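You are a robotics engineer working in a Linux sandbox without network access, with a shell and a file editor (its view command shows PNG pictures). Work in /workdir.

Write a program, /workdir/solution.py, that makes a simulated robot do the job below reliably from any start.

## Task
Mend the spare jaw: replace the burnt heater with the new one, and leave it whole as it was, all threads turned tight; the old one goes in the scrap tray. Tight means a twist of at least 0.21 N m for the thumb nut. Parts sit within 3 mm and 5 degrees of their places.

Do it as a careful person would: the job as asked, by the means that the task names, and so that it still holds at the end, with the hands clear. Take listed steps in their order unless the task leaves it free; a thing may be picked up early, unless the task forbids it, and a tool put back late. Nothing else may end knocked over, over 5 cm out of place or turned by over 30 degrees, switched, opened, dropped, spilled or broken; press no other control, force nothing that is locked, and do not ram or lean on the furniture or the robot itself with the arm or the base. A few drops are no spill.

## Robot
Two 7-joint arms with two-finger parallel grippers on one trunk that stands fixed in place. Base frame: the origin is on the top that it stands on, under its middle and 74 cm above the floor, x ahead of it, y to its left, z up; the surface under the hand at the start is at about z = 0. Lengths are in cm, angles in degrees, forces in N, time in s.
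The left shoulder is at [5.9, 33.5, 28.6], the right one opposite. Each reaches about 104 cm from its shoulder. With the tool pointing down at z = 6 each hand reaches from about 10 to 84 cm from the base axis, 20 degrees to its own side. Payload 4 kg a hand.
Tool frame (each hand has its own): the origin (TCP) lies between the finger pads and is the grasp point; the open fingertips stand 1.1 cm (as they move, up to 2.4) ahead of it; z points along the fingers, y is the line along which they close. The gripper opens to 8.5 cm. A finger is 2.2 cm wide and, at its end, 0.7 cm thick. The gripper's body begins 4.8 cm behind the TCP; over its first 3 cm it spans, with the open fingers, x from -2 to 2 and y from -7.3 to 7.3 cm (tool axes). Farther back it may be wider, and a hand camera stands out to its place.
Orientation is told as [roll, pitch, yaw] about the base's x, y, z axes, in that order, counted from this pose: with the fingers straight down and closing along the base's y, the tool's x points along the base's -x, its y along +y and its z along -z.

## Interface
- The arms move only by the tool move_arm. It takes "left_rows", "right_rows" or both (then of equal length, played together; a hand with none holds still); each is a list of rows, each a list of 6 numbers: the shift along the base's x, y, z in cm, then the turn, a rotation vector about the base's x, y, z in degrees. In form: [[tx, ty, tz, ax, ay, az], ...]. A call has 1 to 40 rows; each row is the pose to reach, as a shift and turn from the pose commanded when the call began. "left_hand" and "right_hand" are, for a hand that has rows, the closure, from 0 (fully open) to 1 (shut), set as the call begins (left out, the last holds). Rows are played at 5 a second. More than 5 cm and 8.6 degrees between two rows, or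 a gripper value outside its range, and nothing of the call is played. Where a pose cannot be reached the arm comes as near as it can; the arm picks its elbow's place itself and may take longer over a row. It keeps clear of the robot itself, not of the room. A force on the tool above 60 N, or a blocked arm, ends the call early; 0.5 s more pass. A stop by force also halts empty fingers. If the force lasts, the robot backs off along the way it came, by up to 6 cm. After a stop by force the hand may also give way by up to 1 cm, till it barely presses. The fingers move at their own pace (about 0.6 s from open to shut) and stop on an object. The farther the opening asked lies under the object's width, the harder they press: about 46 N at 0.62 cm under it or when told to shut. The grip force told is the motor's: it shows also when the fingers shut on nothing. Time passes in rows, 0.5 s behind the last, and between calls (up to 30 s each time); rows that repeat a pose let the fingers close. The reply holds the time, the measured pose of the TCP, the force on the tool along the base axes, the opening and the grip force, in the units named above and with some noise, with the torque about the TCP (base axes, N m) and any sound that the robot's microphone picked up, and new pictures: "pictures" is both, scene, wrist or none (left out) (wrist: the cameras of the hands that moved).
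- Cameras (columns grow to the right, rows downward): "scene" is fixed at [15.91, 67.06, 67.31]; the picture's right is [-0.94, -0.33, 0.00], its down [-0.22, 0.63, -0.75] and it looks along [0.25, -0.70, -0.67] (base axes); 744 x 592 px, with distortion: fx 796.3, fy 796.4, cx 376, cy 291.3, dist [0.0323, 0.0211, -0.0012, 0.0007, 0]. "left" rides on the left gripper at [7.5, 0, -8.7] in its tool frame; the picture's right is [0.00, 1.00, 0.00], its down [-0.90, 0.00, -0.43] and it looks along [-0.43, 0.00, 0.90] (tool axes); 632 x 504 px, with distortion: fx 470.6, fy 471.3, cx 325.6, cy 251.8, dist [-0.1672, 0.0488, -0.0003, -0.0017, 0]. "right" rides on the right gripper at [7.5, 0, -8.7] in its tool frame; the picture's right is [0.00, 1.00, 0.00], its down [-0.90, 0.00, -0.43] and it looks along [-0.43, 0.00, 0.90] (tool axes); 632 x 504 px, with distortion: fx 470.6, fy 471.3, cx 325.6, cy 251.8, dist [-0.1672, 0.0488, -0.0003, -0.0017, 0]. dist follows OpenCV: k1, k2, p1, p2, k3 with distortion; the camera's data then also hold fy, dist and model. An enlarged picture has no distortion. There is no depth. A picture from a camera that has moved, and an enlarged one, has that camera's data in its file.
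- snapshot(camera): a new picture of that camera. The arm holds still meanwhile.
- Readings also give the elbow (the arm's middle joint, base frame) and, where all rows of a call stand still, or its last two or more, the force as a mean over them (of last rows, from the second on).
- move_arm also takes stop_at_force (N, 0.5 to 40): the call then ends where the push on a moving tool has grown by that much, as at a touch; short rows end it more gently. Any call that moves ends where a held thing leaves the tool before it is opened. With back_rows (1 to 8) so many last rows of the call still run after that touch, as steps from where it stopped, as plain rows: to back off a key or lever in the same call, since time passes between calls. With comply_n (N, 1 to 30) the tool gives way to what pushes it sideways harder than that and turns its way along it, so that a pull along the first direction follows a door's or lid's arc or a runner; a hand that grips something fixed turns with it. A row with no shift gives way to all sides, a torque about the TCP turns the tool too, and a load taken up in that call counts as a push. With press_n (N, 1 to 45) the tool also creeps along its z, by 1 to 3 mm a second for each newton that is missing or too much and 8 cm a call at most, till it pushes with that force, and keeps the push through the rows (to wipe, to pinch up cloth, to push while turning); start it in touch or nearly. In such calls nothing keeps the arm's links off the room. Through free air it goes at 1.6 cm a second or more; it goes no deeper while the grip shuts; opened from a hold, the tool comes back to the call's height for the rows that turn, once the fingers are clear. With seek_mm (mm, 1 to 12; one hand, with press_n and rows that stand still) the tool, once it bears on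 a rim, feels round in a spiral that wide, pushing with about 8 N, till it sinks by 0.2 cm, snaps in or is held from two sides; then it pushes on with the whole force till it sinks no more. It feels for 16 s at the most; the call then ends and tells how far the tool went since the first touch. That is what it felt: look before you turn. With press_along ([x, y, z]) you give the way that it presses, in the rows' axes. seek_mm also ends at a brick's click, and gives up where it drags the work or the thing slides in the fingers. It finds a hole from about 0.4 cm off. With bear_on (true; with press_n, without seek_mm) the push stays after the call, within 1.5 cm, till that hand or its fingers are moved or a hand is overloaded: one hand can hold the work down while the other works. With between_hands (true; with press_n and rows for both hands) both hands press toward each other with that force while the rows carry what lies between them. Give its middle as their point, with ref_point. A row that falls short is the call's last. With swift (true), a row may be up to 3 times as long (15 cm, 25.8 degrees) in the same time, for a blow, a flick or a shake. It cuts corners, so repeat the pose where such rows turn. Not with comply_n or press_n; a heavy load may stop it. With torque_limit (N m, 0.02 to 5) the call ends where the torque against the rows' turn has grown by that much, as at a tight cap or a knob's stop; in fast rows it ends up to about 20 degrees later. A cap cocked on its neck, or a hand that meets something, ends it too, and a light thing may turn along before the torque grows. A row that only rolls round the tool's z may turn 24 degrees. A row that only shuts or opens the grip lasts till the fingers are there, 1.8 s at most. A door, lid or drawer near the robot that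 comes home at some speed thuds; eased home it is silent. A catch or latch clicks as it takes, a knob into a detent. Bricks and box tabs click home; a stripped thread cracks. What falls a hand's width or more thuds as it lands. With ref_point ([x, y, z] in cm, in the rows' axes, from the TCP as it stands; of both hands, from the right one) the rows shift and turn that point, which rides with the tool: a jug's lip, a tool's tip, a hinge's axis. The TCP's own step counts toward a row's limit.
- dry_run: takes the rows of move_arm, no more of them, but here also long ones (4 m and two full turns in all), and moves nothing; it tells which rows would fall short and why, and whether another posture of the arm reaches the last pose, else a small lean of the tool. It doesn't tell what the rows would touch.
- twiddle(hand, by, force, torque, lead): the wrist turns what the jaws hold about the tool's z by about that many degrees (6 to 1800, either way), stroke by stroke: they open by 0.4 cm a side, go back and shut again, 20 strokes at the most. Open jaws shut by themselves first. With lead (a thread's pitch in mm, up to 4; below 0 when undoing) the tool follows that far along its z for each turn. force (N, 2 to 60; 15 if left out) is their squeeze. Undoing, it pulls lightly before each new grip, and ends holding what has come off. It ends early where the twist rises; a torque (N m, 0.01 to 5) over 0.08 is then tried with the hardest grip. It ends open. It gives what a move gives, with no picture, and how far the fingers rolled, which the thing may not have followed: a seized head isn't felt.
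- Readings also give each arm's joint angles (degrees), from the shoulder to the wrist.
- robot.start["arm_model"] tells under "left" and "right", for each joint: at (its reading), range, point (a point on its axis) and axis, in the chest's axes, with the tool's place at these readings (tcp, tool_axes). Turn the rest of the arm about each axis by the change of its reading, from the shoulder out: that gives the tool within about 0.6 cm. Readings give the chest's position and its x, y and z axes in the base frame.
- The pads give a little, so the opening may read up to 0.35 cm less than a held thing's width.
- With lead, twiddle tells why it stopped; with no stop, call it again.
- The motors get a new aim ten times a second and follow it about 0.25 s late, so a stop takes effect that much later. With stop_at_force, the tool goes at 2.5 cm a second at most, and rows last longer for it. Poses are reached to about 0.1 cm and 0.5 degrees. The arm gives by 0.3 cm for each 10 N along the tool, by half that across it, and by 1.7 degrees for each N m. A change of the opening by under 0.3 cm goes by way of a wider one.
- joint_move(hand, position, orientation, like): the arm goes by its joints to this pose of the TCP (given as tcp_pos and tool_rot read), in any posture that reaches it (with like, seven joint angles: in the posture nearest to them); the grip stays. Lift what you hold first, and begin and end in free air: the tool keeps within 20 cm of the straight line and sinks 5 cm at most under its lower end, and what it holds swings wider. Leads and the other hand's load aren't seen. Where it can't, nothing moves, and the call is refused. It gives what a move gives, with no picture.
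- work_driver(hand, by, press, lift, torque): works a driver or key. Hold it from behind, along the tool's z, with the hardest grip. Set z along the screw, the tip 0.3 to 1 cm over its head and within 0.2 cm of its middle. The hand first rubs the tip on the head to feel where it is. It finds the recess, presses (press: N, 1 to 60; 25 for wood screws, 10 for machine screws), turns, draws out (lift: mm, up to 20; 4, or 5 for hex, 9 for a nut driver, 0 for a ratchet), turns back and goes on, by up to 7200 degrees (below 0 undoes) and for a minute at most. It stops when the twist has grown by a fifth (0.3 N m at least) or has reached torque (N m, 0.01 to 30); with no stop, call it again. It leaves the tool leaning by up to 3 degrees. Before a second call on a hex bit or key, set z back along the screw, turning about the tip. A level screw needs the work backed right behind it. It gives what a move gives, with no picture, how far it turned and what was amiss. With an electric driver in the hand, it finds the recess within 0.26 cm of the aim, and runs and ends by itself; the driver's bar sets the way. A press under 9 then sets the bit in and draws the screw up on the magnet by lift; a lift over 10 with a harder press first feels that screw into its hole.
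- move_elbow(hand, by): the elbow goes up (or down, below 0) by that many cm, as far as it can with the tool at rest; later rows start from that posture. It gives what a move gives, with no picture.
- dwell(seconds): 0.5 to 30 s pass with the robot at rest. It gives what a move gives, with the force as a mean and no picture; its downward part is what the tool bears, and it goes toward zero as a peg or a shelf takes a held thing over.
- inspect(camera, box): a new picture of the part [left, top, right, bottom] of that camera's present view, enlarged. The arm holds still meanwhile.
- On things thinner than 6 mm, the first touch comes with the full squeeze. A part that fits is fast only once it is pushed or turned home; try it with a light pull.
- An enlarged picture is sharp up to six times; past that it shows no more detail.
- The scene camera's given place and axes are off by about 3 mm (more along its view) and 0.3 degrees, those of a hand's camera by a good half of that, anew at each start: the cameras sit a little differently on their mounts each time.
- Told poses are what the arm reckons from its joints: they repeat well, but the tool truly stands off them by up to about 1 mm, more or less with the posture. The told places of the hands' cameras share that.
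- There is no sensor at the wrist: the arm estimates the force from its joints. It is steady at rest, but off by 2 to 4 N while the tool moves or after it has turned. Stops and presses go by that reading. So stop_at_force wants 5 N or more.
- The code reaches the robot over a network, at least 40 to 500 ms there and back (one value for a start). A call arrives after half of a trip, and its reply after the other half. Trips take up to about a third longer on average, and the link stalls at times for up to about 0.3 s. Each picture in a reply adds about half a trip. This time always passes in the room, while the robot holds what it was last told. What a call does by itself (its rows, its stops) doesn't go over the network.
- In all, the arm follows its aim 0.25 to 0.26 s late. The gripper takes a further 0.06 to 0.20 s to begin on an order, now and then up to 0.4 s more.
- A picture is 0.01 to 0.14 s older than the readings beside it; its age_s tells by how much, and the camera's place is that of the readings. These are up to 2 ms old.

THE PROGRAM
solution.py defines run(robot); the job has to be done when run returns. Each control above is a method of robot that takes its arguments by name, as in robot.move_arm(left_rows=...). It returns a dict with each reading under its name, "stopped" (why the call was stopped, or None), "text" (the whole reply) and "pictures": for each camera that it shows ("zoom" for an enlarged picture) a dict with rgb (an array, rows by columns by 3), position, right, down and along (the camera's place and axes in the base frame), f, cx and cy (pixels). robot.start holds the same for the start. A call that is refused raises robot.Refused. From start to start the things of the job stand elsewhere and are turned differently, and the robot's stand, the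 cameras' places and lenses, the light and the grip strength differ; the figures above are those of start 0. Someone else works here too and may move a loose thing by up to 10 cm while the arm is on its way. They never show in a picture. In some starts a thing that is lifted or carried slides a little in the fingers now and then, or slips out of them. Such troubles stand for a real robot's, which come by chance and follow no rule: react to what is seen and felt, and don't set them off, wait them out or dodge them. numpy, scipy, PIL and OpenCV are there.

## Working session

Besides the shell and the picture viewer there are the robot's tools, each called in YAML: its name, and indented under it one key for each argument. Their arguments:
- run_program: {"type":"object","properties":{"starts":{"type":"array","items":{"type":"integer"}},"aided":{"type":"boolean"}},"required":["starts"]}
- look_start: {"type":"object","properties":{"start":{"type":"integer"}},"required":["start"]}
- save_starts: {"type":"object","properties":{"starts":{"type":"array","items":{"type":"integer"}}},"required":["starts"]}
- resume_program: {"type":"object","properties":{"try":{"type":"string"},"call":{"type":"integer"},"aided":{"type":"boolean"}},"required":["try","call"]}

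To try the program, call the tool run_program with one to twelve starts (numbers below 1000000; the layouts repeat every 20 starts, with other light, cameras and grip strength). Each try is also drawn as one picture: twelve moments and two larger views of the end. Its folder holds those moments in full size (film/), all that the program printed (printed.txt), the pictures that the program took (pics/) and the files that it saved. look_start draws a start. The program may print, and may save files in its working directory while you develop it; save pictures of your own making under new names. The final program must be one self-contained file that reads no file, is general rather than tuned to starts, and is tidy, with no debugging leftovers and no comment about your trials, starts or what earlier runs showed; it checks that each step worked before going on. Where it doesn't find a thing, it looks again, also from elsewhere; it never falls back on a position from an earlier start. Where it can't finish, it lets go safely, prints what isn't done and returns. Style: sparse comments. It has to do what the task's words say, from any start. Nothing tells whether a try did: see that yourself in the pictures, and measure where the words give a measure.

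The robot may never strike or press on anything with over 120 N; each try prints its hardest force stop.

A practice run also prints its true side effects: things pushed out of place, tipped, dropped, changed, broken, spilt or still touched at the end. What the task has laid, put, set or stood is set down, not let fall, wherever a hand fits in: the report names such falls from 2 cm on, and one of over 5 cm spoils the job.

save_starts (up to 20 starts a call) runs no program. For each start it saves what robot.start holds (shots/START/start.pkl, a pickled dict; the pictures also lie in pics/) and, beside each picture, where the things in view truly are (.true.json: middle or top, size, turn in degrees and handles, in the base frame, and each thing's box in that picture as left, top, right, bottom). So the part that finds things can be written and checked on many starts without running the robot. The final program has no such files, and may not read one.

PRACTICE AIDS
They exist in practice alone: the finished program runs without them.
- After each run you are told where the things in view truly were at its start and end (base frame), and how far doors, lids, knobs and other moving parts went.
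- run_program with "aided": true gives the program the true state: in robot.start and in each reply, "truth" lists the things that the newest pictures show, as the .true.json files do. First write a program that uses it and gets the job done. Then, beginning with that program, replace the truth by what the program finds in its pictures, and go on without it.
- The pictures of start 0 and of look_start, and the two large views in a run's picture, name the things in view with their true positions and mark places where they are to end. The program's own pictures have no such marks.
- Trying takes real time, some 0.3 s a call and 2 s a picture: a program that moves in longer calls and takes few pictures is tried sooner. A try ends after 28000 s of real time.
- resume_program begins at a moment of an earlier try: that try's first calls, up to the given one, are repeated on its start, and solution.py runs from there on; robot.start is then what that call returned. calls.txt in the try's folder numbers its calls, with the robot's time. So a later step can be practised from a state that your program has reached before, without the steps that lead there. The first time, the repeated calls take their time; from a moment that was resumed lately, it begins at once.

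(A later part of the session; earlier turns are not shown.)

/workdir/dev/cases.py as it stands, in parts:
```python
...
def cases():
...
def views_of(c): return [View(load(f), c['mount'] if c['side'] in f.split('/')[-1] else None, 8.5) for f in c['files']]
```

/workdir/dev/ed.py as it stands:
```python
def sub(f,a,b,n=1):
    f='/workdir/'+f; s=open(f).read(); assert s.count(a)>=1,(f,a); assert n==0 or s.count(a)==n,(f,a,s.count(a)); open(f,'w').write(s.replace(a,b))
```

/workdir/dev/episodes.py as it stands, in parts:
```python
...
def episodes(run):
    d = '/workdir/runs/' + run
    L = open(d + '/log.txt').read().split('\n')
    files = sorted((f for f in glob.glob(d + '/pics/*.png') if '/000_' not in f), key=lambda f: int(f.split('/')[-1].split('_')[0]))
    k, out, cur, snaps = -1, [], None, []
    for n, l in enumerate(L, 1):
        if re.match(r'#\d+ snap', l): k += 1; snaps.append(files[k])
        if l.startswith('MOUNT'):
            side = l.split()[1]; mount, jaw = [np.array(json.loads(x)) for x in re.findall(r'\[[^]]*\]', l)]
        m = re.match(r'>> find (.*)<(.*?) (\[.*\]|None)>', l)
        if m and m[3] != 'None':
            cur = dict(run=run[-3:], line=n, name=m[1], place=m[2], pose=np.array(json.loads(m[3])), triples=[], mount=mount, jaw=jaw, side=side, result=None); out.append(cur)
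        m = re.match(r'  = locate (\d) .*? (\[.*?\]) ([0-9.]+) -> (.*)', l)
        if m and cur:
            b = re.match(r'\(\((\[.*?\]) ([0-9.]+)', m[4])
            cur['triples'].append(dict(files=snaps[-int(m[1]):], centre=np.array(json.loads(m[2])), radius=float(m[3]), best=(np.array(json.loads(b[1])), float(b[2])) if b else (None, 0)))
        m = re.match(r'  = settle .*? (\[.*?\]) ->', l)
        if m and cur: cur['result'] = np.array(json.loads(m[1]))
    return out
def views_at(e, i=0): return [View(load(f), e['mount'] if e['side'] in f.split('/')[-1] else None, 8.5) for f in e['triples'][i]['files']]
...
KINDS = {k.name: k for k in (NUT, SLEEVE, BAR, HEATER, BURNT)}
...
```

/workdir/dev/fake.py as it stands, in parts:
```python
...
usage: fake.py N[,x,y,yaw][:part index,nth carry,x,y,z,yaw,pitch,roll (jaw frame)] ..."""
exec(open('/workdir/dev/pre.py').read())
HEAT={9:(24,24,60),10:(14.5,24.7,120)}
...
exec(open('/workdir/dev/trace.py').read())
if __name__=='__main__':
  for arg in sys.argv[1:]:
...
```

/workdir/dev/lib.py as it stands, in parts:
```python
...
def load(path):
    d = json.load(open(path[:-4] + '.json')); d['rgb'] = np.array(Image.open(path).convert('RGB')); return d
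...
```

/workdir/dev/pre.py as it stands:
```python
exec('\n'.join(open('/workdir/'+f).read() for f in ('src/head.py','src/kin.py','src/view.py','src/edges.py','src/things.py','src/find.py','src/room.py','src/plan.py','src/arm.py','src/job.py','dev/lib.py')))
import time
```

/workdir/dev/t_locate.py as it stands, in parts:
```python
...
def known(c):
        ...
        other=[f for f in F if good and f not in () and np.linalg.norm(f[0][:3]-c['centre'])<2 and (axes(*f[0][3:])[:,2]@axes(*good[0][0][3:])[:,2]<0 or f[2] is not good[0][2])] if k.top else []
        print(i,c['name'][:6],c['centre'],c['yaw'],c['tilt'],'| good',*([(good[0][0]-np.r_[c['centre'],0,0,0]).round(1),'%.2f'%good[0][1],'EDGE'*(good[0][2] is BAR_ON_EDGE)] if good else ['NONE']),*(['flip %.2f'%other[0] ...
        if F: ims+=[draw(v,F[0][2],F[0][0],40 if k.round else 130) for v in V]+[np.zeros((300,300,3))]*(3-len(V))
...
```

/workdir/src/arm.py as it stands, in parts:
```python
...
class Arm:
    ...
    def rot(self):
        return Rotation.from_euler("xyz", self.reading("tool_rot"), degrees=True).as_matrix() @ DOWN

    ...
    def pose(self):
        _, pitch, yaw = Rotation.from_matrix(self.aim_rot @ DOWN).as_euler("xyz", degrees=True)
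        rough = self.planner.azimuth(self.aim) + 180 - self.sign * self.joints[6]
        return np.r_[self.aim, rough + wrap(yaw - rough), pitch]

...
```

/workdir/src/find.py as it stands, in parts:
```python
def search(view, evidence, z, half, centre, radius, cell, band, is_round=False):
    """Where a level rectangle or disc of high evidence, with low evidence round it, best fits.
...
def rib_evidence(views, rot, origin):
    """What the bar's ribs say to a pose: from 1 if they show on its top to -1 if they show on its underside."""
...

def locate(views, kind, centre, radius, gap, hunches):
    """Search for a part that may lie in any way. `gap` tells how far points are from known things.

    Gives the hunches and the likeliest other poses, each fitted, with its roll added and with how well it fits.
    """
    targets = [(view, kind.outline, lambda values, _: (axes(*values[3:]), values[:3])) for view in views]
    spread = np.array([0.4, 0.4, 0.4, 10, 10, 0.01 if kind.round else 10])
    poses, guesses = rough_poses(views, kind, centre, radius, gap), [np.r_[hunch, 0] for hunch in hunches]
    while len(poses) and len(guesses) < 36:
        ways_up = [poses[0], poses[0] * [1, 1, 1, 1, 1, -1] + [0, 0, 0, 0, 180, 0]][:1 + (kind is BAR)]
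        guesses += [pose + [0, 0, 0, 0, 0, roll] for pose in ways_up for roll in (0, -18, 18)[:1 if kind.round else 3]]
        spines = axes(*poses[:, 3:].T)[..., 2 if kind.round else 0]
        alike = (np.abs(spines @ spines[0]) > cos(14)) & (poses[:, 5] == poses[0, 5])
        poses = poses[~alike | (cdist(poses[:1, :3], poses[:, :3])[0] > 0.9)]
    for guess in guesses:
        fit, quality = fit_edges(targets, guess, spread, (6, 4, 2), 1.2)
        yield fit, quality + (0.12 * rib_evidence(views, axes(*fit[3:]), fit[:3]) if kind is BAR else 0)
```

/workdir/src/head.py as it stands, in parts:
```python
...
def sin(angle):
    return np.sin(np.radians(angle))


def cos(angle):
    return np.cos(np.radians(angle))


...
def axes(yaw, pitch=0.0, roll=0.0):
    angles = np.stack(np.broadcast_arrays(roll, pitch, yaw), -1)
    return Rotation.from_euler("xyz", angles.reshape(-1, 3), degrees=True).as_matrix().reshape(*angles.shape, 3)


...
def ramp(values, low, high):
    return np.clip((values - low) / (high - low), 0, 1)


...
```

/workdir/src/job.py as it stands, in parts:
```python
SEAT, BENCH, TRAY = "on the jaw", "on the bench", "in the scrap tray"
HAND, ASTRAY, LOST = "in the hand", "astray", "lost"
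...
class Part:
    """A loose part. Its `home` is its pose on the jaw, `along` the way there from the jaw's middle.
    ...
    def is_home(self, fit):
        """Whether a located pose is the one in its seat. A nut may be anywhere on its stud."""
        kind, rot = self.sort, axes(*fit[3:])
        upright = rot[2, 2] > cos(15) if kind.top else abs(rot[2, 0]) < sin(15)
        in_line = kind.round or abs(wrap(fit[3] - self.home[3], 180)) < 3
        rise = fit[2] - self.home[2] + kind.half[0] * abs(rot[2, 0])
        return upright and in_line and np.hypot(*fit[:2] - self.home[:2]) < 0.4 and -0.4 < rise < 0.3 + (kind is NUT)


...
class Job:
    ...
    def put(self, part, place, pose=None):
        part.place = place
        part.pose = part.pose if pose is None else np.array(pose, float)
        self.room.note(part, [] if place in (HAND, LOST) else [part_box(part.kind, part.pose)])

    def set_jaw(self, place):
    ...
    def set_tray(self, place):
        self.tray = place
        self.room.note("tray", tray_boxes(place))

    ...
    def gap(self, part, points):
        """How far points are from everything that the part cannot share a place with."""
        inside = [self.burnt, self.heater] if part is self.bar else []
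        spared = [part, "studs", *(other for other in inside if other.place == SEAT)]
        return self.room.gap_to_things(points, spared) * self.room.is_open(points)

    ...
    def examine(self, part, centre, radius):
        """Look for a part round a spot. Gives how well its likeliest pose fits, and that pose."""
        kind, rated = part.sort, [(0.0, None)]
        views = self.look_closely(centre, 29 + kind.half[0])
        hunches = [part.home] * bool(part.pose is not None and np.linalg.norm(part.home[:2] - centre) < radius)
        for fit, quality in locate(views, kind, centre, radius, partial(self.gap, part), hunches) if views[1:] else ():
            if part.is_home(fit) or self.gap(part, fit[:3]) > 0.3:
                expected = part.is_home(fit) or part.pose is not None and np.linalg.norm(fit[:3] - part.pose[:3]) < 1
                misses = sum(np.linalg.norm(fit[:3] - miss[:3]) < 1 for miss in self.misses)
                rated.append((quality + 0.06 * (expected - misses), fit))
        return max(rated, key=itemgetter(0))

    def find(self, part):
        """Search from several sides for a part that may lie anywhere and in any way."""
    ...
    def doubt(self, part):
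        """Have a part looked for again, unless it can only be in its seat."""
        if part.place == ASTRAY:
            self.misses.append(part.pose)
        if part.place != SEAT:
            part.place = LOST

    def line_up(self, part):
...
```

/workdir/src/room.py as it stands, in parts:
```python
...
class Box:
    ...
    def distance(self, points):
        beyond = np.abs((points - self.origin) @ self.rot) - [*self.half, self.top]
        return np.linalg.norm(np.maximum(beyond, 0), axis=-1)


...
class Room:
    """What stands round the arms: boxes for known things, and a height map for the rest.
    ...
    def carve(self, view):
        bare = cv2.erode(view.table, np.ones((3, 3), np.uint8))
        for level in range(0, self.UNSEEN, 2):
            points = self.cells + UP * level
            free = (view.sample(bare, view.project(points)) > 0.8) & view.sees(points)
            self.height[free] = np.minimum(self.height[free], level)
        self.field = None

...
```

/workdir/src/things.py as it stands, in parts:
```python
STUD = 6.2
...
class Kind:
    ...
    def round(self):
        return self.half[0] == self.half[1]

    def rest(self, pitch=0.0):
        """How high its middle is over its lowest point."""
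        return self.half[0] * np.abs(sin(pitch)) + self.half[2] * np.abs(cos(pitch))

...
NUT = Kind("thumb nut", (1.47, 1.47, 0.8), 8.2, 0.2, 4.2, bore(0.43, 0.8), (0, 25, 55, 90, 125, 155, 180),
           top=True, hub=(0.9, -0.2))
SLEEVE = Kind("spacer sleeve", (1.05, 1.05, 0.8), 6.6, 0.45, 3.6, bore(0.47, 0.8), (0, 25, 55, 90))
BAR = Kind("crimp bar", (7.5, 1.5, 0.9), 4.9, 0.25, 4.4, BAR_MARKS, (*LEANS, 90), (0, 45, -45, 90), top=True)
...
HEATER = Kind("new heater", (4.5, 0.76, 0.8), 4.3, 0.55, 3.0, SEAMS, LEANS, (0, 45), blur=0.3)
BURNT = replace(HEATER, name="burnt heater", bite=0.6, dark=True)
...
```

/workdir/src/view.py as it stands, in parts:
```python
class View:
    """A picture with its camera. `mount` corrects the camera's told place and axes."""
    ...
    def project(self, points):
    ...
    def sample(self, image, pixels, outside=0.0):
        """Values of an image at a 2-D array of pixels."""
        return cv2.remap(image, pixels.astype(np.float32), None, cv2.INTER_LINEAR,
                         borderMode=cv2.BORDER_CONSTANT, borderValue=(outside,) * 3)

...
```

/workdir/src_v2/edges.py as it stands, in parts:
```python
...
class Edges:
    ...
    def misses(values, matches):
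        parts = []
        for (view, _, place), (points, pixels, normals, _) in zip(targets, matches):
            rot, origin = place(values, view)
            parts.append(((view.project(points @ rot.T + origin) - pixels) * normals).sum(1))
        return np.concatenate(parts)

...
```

```bash
cd /workdir; cat > /tmp/e.py <<'E'
exec(open('/workdir/dev/ed.py').read())
sub('src/job.py','''        upright = rot[2, 2] > cos(15) if kind.top else abs(rot[2, 0]) < sin(15)
''','''        upright = rot[2, 2] > cos(15) or not kind.top
''')
sub('src/job.py','rise = fit[2] - self.home[2] + kind.half[0] * abs(rot[2, 0])','rise = fit[2] - self.home[2] + np.abs(rot[2]) @ kind.half - kind.half[2]')
sub('src/job.py','or self.gap(part, fit[:3]) > 0.3:','or self.gap(part, fit[:3]) > 0.15:')
sub('src/job.py','''        """Have a part looked for again, unless it can only be in its seat."""
        if part.place == ASTRAY:
            self.misses.append(part.pose)
        if part.place != SEAT:
            part.place = LOST
''','''        """Have a part looked for again."""
        if part.place == ASTRAY:
            self.misses.append(part.pose)
        part.place = LOST
''')
E
python /tmp/e.py
cat > dev/t_find.py <<'E'
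"""t_find.py half [filter]: replay the close looks of traced aided runs through Job.examine"""
exec(open('/workdir/dev/pre.py').read()); exec(open('/workdir/dev/episodes.py').read())
def replay(run):
    d = '/workdir/runs/' + run; L = open(d + '/log.txt').read().split('\n')
    files = sorted((f for f in glob.glob(d + '/pics/*.png') if '/000_' not in f), key=lambda f: int(f.split('/')[-1].split('_')[0]))
    job = Job.__new__(Job); job.room = Room(); job.misses = []
    job.nuts, job.sleeves = ([Part(kind, along) for along in (-STUD, STUD)] for kind in (NUT, SLEEVE))
    job.bar, job.burnt, job.heater = Part(BAR), Part(BURNT), Part(HEATER, place=LOST)
    job.parts = [*job.nuts, *job.sleeves, job.bar, job.burnt, job.heater]
    order = [*job.nuts, *job.sleeves, job.bar, job.burnt, job.heater, job.bar, *job.sleeves, *job.nuts]
    k, snaps, part, true, wide, mount, side, goal, nth, carved = -1, [], None, {}, True, None, '', None, 0, 0
    for n, l in enumerate(L, 1):
        m = re.search(r' w ([-0-9.]+) j', l)
        if m: wide = float(m[1]) > 8
        if re.match(r'#\d+ snap', l):
            k += 1; snaps.append(files[k])
            if wide and carved < 60: carved += 1; job.room.carve(View(load(files[k]), None, None if 'scene' in files[k] else 8.5))
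            for t in re.findall(r"\('[a-z ]+', \[.*?\], [-0-9.]+, \d+\)", l):
                t = eval(t)
                if part and part.kind.name.startswith(t[0]) and not any(o is not part and o.pose is not None and np.linalg.norm(o.pose[:3] - t[1]) < 1 for o in job.parts): true[part] = t
        if l.startswith('MOUNT'):
            side = l.split()[1]; mount, jaw = [np.array(json.loads(x)) for x in re.findall(r'\[[^]]*\]', l)]
            job.set_jaw(jaw); job.set_tray(jaw + axes(jaw[2]) @ [25, 0, 0])
            for p in job.parts[:-1]: true[p] = (p.kind.name, p.home[:3], p.home[3], 0)
        m = re.search(r'= sight new heater<on the bench (\[.*?\])>', l)
        if m and part is None: job.put(job.heater, BENCH, json.loads(m[1]))
        m = re.match(r'>> bring (.*)<.*> (.*)', l)
        if m and not (part and m[1] == part.kind.name and 'FAILED' in L[n - 2] + L[n - 3] + L[n - 4] and m[2] == BENCH and goal != BENCH):
            while order and order[0].kind.name != m[1]: order.pop(0)
            if not order: break
            part, goal = order.pop(0), m[2]
        if l.startswith('RESULT') and part:
            t = true.get(part)
            if 'ok' in l and goal == SEAT: job.put(part, SEAT, part.home)
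            elif t: job.put(part, TRAY if goal == TRAY else BENCH, [*t[1], t[2], t[3]])
        m = re.match(r'>> find (.*)<(.*?) (\[.*\])>', l)
        if m and part: last, nth = np.array(json.loads(m[3])), 0; last[2] = part.kind.rest() if m[2] == LOST else last[2]
        m = re.match(r'  = locate (\d) .*? (\[.*?\]) ([0-9.]+) -> (.*)', l)
        if m and part:
            b = re.match(r'\(\((\[.*?\]) ([0-9.]+)', m[4]); F = snaps[-int(m[1]):]; nth += 1
            part.pose = last
            yield dict(job=job, part=part, line=n, nth=nth, files=F, centre=np.array(json.loads(m[2])), radius=float(m[3]), old=float(b[2]) if b else 0, true=true.get(part), cal=all(side in f.split('/')[-1] for f in F), mount=mount)
def judge(job, part, V, centre, radius, true):
    job.look_closely = lambda *a: V; t = time.process_time(); q, fit = job.examine(part, centre, radius); t = time.process_time() - t
    inside = np.abs(np.array(true[1][:2]) - centre).max() < radius
    if fit is None: return 'MISSED' if inside else 'none', 0, None, t
    ok = np.linalg.norm(fit[:3] - true[1]) < .8
    tilt = np.degrees(np.arccos(np.clip(axes(*fit[3:])[2, 2], -1, 1)))
    if ok and part.sort.top and abs(tilt - true[3]) > 25: return 'FLIPPED', q, fit, t
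    return ('home' if part.is_home(fit) else 'ok') if ok else 'WRONG' if inside else 'false', q, fit, t
if __name__ == '__main__':
    seen = set()
    for run in sys.argv[1].split(','):
        for e in replay(run):
            key = (e['part'].kind.name, *np.round(e['centre'] / 3), e['radius'], *np.round(e['true'][1]))
            if not e['cal'] or len(e['files']) < 2 or key in seen or sys.argv[2:] and not re.search(sys.argv[2], e['part'].kind.name): continue
            seen.add(key)
            V = [View(load(f), e['mount'], 8.5) for f in e['files']]
            r, q, fit, t = judge(e['job'], e['part'], V, e['centre'], e['radius'], e['true'])
            print(run[-3:], e['line'], e['part'].kind.name[:6], len(V), r, '%.2f' % q, 'old %.2f' % e['old'], *([fit.round(1) if fit is not None else '', np.array(e['true'][1]), e['true'][3]] if r not in ('ok', 'home') or q < .77 else []), '%.0fs' % t, flush=True)
E
export OMP_NUM_THREADS=1; (timeout 560 python dev/t_find.py 024_start700 > /tmp/a.txt 2>&1 & timeout 560 python dev/t_find.py 024_start703,024_start704 > /tmp/b.txt 2>&1; wait); cat /tmp/a.txt /tmp/b.txt | awk '{ if (($5=="ok"||$5=="home") && $6>=0.77) printf "%s/%s/%s/%s(%s)/%s ", $2,$3,$5,$6,$8,$NF; else print "\n" $0 }' | grep -v '^$'
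```

```text
700 139 thumb  3 false 0.76 old 0.76 [ 31.1  -1.5   7.  179.9  86.    0. ] [6.7 6.1 0.8] 0 10s
158/thumb/ok/0.97(0.97)/7s 197/thumb/ok/0.99(0.93)/8s 264/thumb/ok/0.93(0.93)/10s 302/thumb/ok/0.92(0.86)/8s 385/thumb/ok/0.96(0.90)/9s 430/spacer/ok/1.01(0.95)/7s 506/spacer/home/0.77(0.72)/8s 
700 541 spacer 3 false 0.40 old 0.63 [ 37.5 -29.2   0.6  -0.3  58.8   0. ] [ 31.55 -11.22   6.6 ] 0 7s
688/spacer/ok/0.92(0.86)/8s 725/crimp/home/1.07(0.60)/24s 
700 760 crimp  3 false 0.30 old 0.58 [ 38.9 -30.2   6.6  80.6 -40.3 -60.6] [31.54 -5.02  4.9 ] 0 10s
997/crimp/ok/0.99(0.49)/23s 
700 1032 crimp  3 false 0.57 old 0.57 [ 30.5  -4.7   6.1 124.1 229.2  48.3] [22.1 14.   7.5] 90 24s
700 1046 crimp  3 false 0.38 old 0.47 [ 38.1 -27.    1.   89.9  -0.7 100. ] [22.1 14.   7.5] 90 8s
2682/burnt/ok/0.80(0.80)/17s 
700 2759 new he 3 false 0.58 old 0.53 [ 31.7  -4.9   4.1 270.1  -0.1 -14. ] [35.6 17.6  0.8] 90 17s
700 2783 new he 3 ok 0.84 old 0.84 8s
700 2824 new he 3 ok 1.01 old 0.95 12s
700 2875 new he 3 home 0.87 old 0.79 18s
700 2910 new he 3 false 0.54 old 0.52 [ 33.1 -28.4   5.5 130.   59.2  44.4] [31.5 -5.   4.3] 90 8s
700 2960 new he 3 false 0.58 old 0.64 [ 49.5 -19.7   1.2  78.6   1.7   4.7] [31.5 -5.   4.3] 90 12s
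700 3033 new he 3 false 0.45 old 0.61 [ 34.6 -12.1   6.9 143.3  47.   35.9] [31.5 -5.   4.3] 90 11s
700 3109 new he 3 ok 0.92 old 0.85 16s
700 3200 spacer 3 ok 0.76 old 0.76 [31.5  1.1  4.7  1.4  0.3 -0. ] [31.5  1.2  4.8] 0 8s
700 3219 spacer 3 false 0.42 old 0.12 [ 19.9  13.7   4.8 348.   90.2  -0. ] [31.5  1.2  4.8] 0 7s
700 3237 spacer 3 false 0.36 old 0.00 [19.8 14.7  3.9  0.7 59.6  0. ] [31.5  1.2  4.8] 0 7s
700 3258 spacer 3 false 0.31 old 0.00 [ 21.1  16.6   5.  132.7  89.8   0. ] [31.5  1.2  4.8] 0 6s
700 3282 spacer 3 false 0.53 old 0.62 [ 32.2 -33.2   3.3 180.3  68.5   0. ] [31.5  1.2  4.8] 0 7s
700 3460 spacer 3 false 0.45 old 0.41 [ 20.4  14.    6.2 271.9  91.3   0. ] [21.4  1.7  0.8] 0 6s
700 3478 spacer 3 false 0.26 old 0.00 [19.9 14.5  7.1 -1.1 55.5  0. ] [21.4  1.7  0.8] 0 6s
700 3501 spacer 3 false 0.32 old 0.00 [ 20.8  16.3   6.4 179.9  99.6  -0. ] [21.4  1.7  0.8] 0 6s
3523/spacer/ok/0.85(0.76)/8s 
700 3537 spacer 3 false 0.60 old 0.58 [ 32.2 -32.1   3.9 179.8  80.4   0. ] [21.4  1.7  0.8] 0 6s
4128/spacer/ok/0.91(0.85)/8s 4167/spacer/ok/1.01(0.95)/8s 4246/thumb/ok/0.84(0.84)/8s 4287/thumb/ok/1.00(0.94)/7s 
700 4371 thumb  3 ok 0.73 old 0.73 [51.6 -3.3  1.4 81.6 87.3 -0. ] [51.5 -3.3  1.5] 90 10s
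700 4390 thumb  3 false 0.31 old 0.15 [ 19.9  13.2   3.8 -11.4  90.2   0. ] [51.5 -3.3  1.5] 90 7s
700 4408 thumb  3 false 0.25 old 0.00 [19.8 14.9  6.5 94.6 88.4 -0. ] [51.5 -3.3  1.5] 90 3s
700 4429 thumb  3 false 0.31 old 0.27 [ 21.5  16.    9.3 123.4  89.9  -0. ] [51.5 -3.3  1.5] 90 7s
700 4453 thumb  3 false 0.59 old 0.59 [ 27.2 -36.2   3.3 180.4  59.5   0. ] [51.5 -3.3  1.5] 90 13s
700 4548 thumb  3 false 0.46 old 0.77 [31.5  3.   8.  90.1 69.9 -0. ] [51.5 -3.3  1.5] 90 8s
4569/thumb/ok/0.85(0.85)/7s 4591/thumb/ok/0.91(0.85)/8s 
700 4674 thumb  3 false 0.50 old 0.49 [31.3 -9.4  7.8  0.3 63.8  0. ] [51.5 -3.3  1.5] 90 10s
700 5859 thumb  3 false 0.42 old 0.42 [ 31.9   1.5   9.3 219.2  44.2   0. ] [51.5 -3.3  1.5] 90 8s
142/thumb/ok/0.99(0.93)/11s 171/thumb/ok/0.96(0.96)/9s 211/thumb/ok/0.99(0.93)/9s 
703 279 thumb  3 WRONG 0.65 old 0.85 [ 30.3   5.7   7.9 180.   84.1  -0. ] [11.3  1.8  0.8] 180 9s
298/thumb/ok/0.94(0.94)/7s 336/thumb/ok/0.98(0.93)/10s 376/thumb/ok/1.02(0.96)/11s 443/spacer/ok/0.99(0.93)/8s 482/spacer/ok/1.03(0.97)/7s 518/crimp/home/1.06(0.65)/24s 
703 553 crimp  3 false 0.33 old 0.54 [ 39.2 -21.5   9.4  68.  121.3  65.8] [31.38  5.06  4.9 ] 0 11s
703 862 crimp  3 false 0.50 old 0.53 [ 28.  -59.5   1.1   0.5  -3.5  80.9] [31.38  5.06  4.9 ] 0 16s
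205/thumb/ok/0.88(0.88)/9s 238/thumb/ok/0.90(0.90)/8s 272/thumb/ok/0.88(0.89)/9s 311/thumb/ok/0.98(0.92)/9s 350/thumb/ok/0.95(0.89)/8s 394/spacer/ok/0.85(0.81)/7s 433/spacer/ok/0.91(0.85)/7s 476/spacer/ok/0.79(0.78)/6s 515/spacer/ok/0.84(0.78)/7s 552/crimp/home/1.08(0.58)/25s 
704 579 crimp  3 false 0.41 old 0.55 [ 59.8  12.5   4.8 172.7  39.8  82.7] [55.07 -3.53  4.9 ] 0 16s
704 611 crimp  3 false 0.23 old 0.63 [ 71.6  -7.5   1.4 170.3 185.5  59.3] [55.07 -3.53  4.9 ] 0 9s
704 983 crimp  3 false 0.49 old 0.55 [ 56.8  13.    1.4 177.5   5.   91.5] [ 43.1 -22.1   1. ] 0 16s
704 1013 crimp  3 false 0.60 old 0.60 [ 56.1  -1.4   5.6   0.4 181.  -79.4] [ 43.1 -22.1   1. ] 0 30s
704 1032 crimp  3 false 0.29 old 0.53 [ 77.9   5.1   7.  125.7 213.9 -23.6] [ 43.1 -22.1   1. ] 0 8s
1375/crimp/ok/1.03(0.91)/20s 1414/crimp/ok/1.11(0.93)/17s 1457/burnt/ok/0.83(0.79)/11s 
704 1530 new he 3 ok 0.89 old 0.84 16s
704 1571 new he 3 ok 0.91 old 0.85 17s
1656/crimp/ok/1.05(0.93)/32s 1697/crimp/ok/1.10(0.92)/19s 1778/spacer/ok/0.87(0.87)/8s 1897/spacer/ok/0.82(0.82)/8s 
704 2020 thumb  3 false 0.54 old 0.53 [51.7 -4.4  6.8 64.7 55.4  0. ] [-10.1  -1.    0.9] 65 8s
704 2056 thumb  3 false 0.63 old 0.53 [50.4 -6.7  2.6 89.9 85.1 -0. ] [-10.1  -1.    0.9] 65 10s
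704 2075 thumb  3 false 0.42 old 0.42 [73.4 -3.1  4.4  0.1 92.2 -0. ] [-10.1  -1.    0.9] 65 13s
704 2760 thumb  3 false 0.31 old 0.33 [ 49.4  28.5   1.3 179.5  95.7  -0. ] [-10.1  -1.    0.9] 65 7s
3892/thumb/ok/0.99(0.93)/9s 3933/thumb/ok/0.96(0.90)/8s 4267/thumb/ok/0.91(0.91)/10s 4306/thumb/ok/0.94(0.88)/8s 
```

```bash
cd /workdir; cat > /tmp/a.py <<'E'
exec(open('/workdir/dev/pre.py').read()); exec(open('/workdir/dev/episodes.py').read()); exec(open('/workdir/dev/cases.py').read())
def share(V,c,kind):
    pts=np.array(list(product((-.6,0,.6),repeat=3)))[None]*min(kind.half)/.8+c
    return np.array([v.sample(v.yellow,v.project(pts)).mean() for v in V])
for name in ('thumb nut','spacer sleeve'):
  out=[]
  for r in ('700','703','704'):
    for e in episodes('024_start'+r):
        if e['name']==name:
            for i,t in enumerate(e['triples']):
                if t['best'][1]>.6 and all('right' in f for f in t['files']): out.append((r,e['line'],t['best'][1],t['best'][0][:3],share(views_at(e,i),t['best'][0][:3],KINDS[name])))
  print(name); print('\n'.join('%s %d %.2f %s %s'%o for o in out if (o[4].mean()<.5 if name=='thumb nut' else o[4].max()>.1)))
for c in cases():
    s=share(views_of(c),c['centre'],KINDS[c['name']])
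    if (s.mean()<.5 if c['name']=='thumb nut' else s.max()>.1): print(c['run'],c['name'],c['centre'],c['tilt'],s)
E
python /tmp/a.py
```

```text
thumb nut
700 125 0.76 [31.11 -1.49  6.98] [0. 0. 0.]
704 258 0.89 [ 45.72 -23.01   0.75] [0.81 0.53 0.14]
spacer sleeve
700 491 0.63 [ 27.1  -36.58   3.17] [1.   0.89 0.9 ]
700 3186 0.62 [ 27.07 -36.58   3.14] [1.   0.91 0.89]
700 3712 0.63 [ 27.61 -37.05   2.44] [0.99 0.82 0.94]
```

```bash
cd /workdir; cat > /tmp/e.py <<'E'
exec(open('/workdir/dev/ed.py').read())
sub('src/find.py','''def locate(''','''def yellow_evidence(views, origin):
    """What its colour says to a place of a nut: from 0 if the pictures are yellow there to -1 if not."""
    points = origin + np.array([list(product((-0.6, 0, 0.6), repeat=3))])
    return ramp(np.mean([view.sample(view.yellow, view.project(points)) for view in views]), 0.15, 0.4) - 1


def locate(''')
sub('src/find.py','''        yield fit, quality + (0.12 * rib_evidence(views, axes(*fit[3:]), fit[:3]) if kind is BAR else 0)
''','''        if kind is BAR:
            quality += 0.12 * rib_evidence(views, axes(*fit[3:]), fit[:3])
        if kind is NUT:
            quality += 0.25 * yellow_evidence(views, fit[:3])
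        yield fit, quality
''')
E
python /tmp/e.py
cat > dev/t_cases.py <<'E'
exec(open('/workdir/dev/pre.py').read()); exec(open('/workdir/dev/episodes.py').read()); exec(open('/workdir/dev/cases.py').read())
exec(re.search(r'def known.*?return B\n', open('/workdir/dev/t_locate.py').read(), re.S)[0])
def report(tag, V, k, centre, B, true, tilt):
    gap = lambda p: np.min([b.distance(p) for b in B], 0)
    t = time.process_time(); F = sorted(((f, q) for f, q in locate(V, k, centre, 14, gap, []) if gap(f[:3]) > .15), key=lambda f: -f[1]); t = time.process_time() - t
    tl = lambda f: np.degrees(np.arccos(np.clip(axes(*f[3:])[2, 2], -1, 1)))
    good = [f for f in F if np.linalg.norm(f[0][:3] - true) < .7]; bad = [f for f in F if np.linalg.norm(f[0][:3] - true) >= 1.2]
    other = [f for f in good if axes(*f[0][3:])[:, 2] @ axes(*good[0][0][3:])[:, 2] < 0] if k.top else []
    print(tag, k.name[:6], true, tilt, '| good', *(['tilt %.0f' % tl(good[0][0]), '%.2f' % good[0][1]] if good else ['NONE']), *(['flip %.2f' % other[0][1]] if other else []), '| bad', *(['%.2f' % bad[0][1]] + [bad[0][0].round(0)] * int(bad[0][1] > .6) if bad else []), '%.0fs' % t, flush=True)
if __name__ == '__main__':
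    C = cases()
    for i in range(int(sys.argv[1]), len(C), 2):
        c = C[i]; report(i, views_of(c), KINDS[c['name']], c['centre'][:2] + np.random.default_rng(i).uniform(-3, 3, 2), known(c), c['centre'], c['tilt'])
E
export OMP_NUM_THREADS=1; (timeout 560 python dev/t_cases.py 0 > /tmp/a.txt 2>&1 & timeout 560 python dev/t_cases.py 1 > /tmp/b.txt 2>&1; wait); sort -n /tmp/a.txt /tmp/b.txt
```

```text
0 new he [45.7 -9.6  0.8] 90 | good tilt 7 0.81 | bad 0.60 [ 54. -18.   3. 116. -49.  39.] 27s
1 thumb  [22.1  2.1  1.5] 90 | good tilt 90 0.83 flip 0.50 | bad 0.19 8s
2 spacer [-2.7 34.9  1.1] 90 | good NONE | bad 1s
3 spacer [30.8  7.4  1.2] 28 | good tilt 27 0.89 | bad 0.43 7s
4 crimp  [21.5 14.8  1. ] 180 | good tilt 179 0.88 flip 0.68 | bad 0.51 19s
5 burnt  [ 31.  -28.4   1.3] 0 | good tilt 1 0.83 | bad 0.63 [ 30. -14.   3.  82.  47.  -4.] 13s
6 crimp  [ 7.4 11.9  1. ] 180 | good tilt 180 0.75 flip 0.70 | bad 0.45 25s
7 burnt  [25.7 -8.8  2.8] 17 | good tilt 16 0.80 | bad 0.53 16s
8 spacer [ 24.1 -27.    1.1] 90 | good tilt 90 0.86 | bad 0.48 8s
9 burnt  [ 30.1 -21.6   2.6] 91 | good tilt 16 0.88 | bad 0.59 13s
10 thumb  [61.2 -3.5  8.9] 0 | good tilt 0 0.80 | bad 0.37 11s
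11 spacer [50.8 -8.4  1.6] 180 | good tilt 1 0.80 | bad 0.59 7s
12 thumb  [20.5 10.6  0.9] 6 | good tilt 6 0.93 | bad 0.39 9s
13 crimp  [38.1 -2.   1.5] 90 | good tilt 91 0.77 flip 0.72 | bad 0.56 49s
14 burnt  [26.7  5.   4.6] 29 | good tilt 62 0.85 | bad 0.61 [23.  4.  1. 90. -2. 27.] 19s
15 new he [21.  18.5  0.8] 90 | good tilt 0 0.86 | bad 0.39 11s
16 thumb  [31.1 -9.1  7.3] 54 | good tilt 54 0.84 | bad 0.38 9s
17 spacer [28.4  8.6  1.1] 90 | good tilt 89 0.86 | bad 0.73 [31. -1.  7. -0. 91. -0.] 8s
18 crimp  [34.4 12.4  1.5] 20 | good tilt 8 0.92 flip 0.64 | bad 0.62 [ 35.  13.   3. 126.  17.   9.] 36s
19 burnt  [ 31.4 -29.6   1.3] 180 | good tilt 1 0.87 | bad 0.68 [ 31. -14.   4.  50.  38.  63.] 13s
20 new he [19.1 10.9  0.8] 90 | good tilt 0 0.84 | bad 0.46 16s
21 spacer [33.4  9.7  1.6] 0 | good tilt 3 0.83 | bad 0.52 7s
22 spacer [49.3  4.1  1.1] 90 | good tilt 90 0.86 | bad 0.52 10s
23 crimp  [28.3  4.8  5.7] 57 | good tilt 121 0.46 flip 0.38 | bad 0.54 33s
24 burnt  [40.8 -4.3  0.8] 90 | good tilt 2 0.71 | bad 0.56 23s
25 new he [26.8  5.1  6.8] 0 | good tilt 2 0.76 | bad 0.56 17s
26 new he [31.4  0.2  6.8] 0 | good tilt 0 0.81 | bad 0.46 17s
27 thumb  [32.  -3.5  6.8] 0 | good tilt 0 0.92 | bad 0.38 9s
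28 spacer [31.9 10.5  1.6] 180 | good tilt 0 0.92 | bad 0.67 [28. -0.  4. -0. 96.  0.] 7s
29 crimp  [28.2  6.1  5.7] 57 | good tilt 56 0.92 flip 0.65 | bad 0.59 31s
30 burnt  [ 31.6 -21.5   1.3] 0 | good tilt 0 0.90 | bad 0.58 12s
31 new he [39.7 15.6  0.8] 90 | good tilt 4 0.82 | bad 0.62 [28.  5.  1. 96. 14. 24.] 20s
32 thumb  [25.6 -3.8  1.4] 90 | good tilt 90 0.88 flip 0.51 | bad 12s
33 spacer [15.  -6.9  1.1] 90 | good tilt 90 0.91 | bad 7s
34 spacer [24.6  0.8  1.1] 90 | good tilt 80 0.62 | bad 0.60 [ 28.   9.   2.   0. 103.  -0.] 9s
```

```bash
cd /workdir && ls && cat build.sh && wc -l src/*.py solution.py dev/*.py
```

```text
build.sh
dev
fallback_020.py
fallback_v2.py
pics
runs
shots
solution.py
src
src_v1
src_v2
start0
#!/bin/sh
# build.sh [extra files]: join src into solution.py
cd /workdir && python - "$@" <<'P'
import sys, ast
names = [f'src/{n}.py' for n in 'head kin view edges things find room plan arm job'.split()] + sys.argv[1:]
s = '\n\n\n'.join(open(n).read().strip('\n') for n in names) + '\n'
ast.parse(s); open('solution.py', 'w').write(s); print(s.count('\n'), 'lines')
P
   165 src/arm.py
   115 src/edges.py
   196 src/find.py
    83 src/head.py
   696 src/job.py
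    36 src/kin.py
   146 src/plan.py
   105 src/room.py
   106 src/things.py
    61 src/view.py
  1626 solution.py
    60 dev/base.py
    23 dev/cases.py
    34 dev/data8.py
    44 dev/drops.py
    18 dev/e1.py
    18 dev/e2.py
    13 dev/e3.py
    19 dev/e4.py
    55 dev/e5.py
   138 dev/e6.py
    19 dev/e7.py
    48 dev/e8.py
     2 dev/ed.py
    37 dev/episodes.py
   118 dev/fake.py
    22 dev/lib.py
     8 dev/mont.py
     5 dev/pic.py
     2 dev/pre.py
    11 dev/sheet.py
    26 dev/t_cal.py
    13 dev/t_cases.py
    60 dev/t_find.py
    33 dev/t_locate.py
    20 dev/t_parts.py
    14 dev/tight.py
    55 dev/trace.py
  4250 total
```

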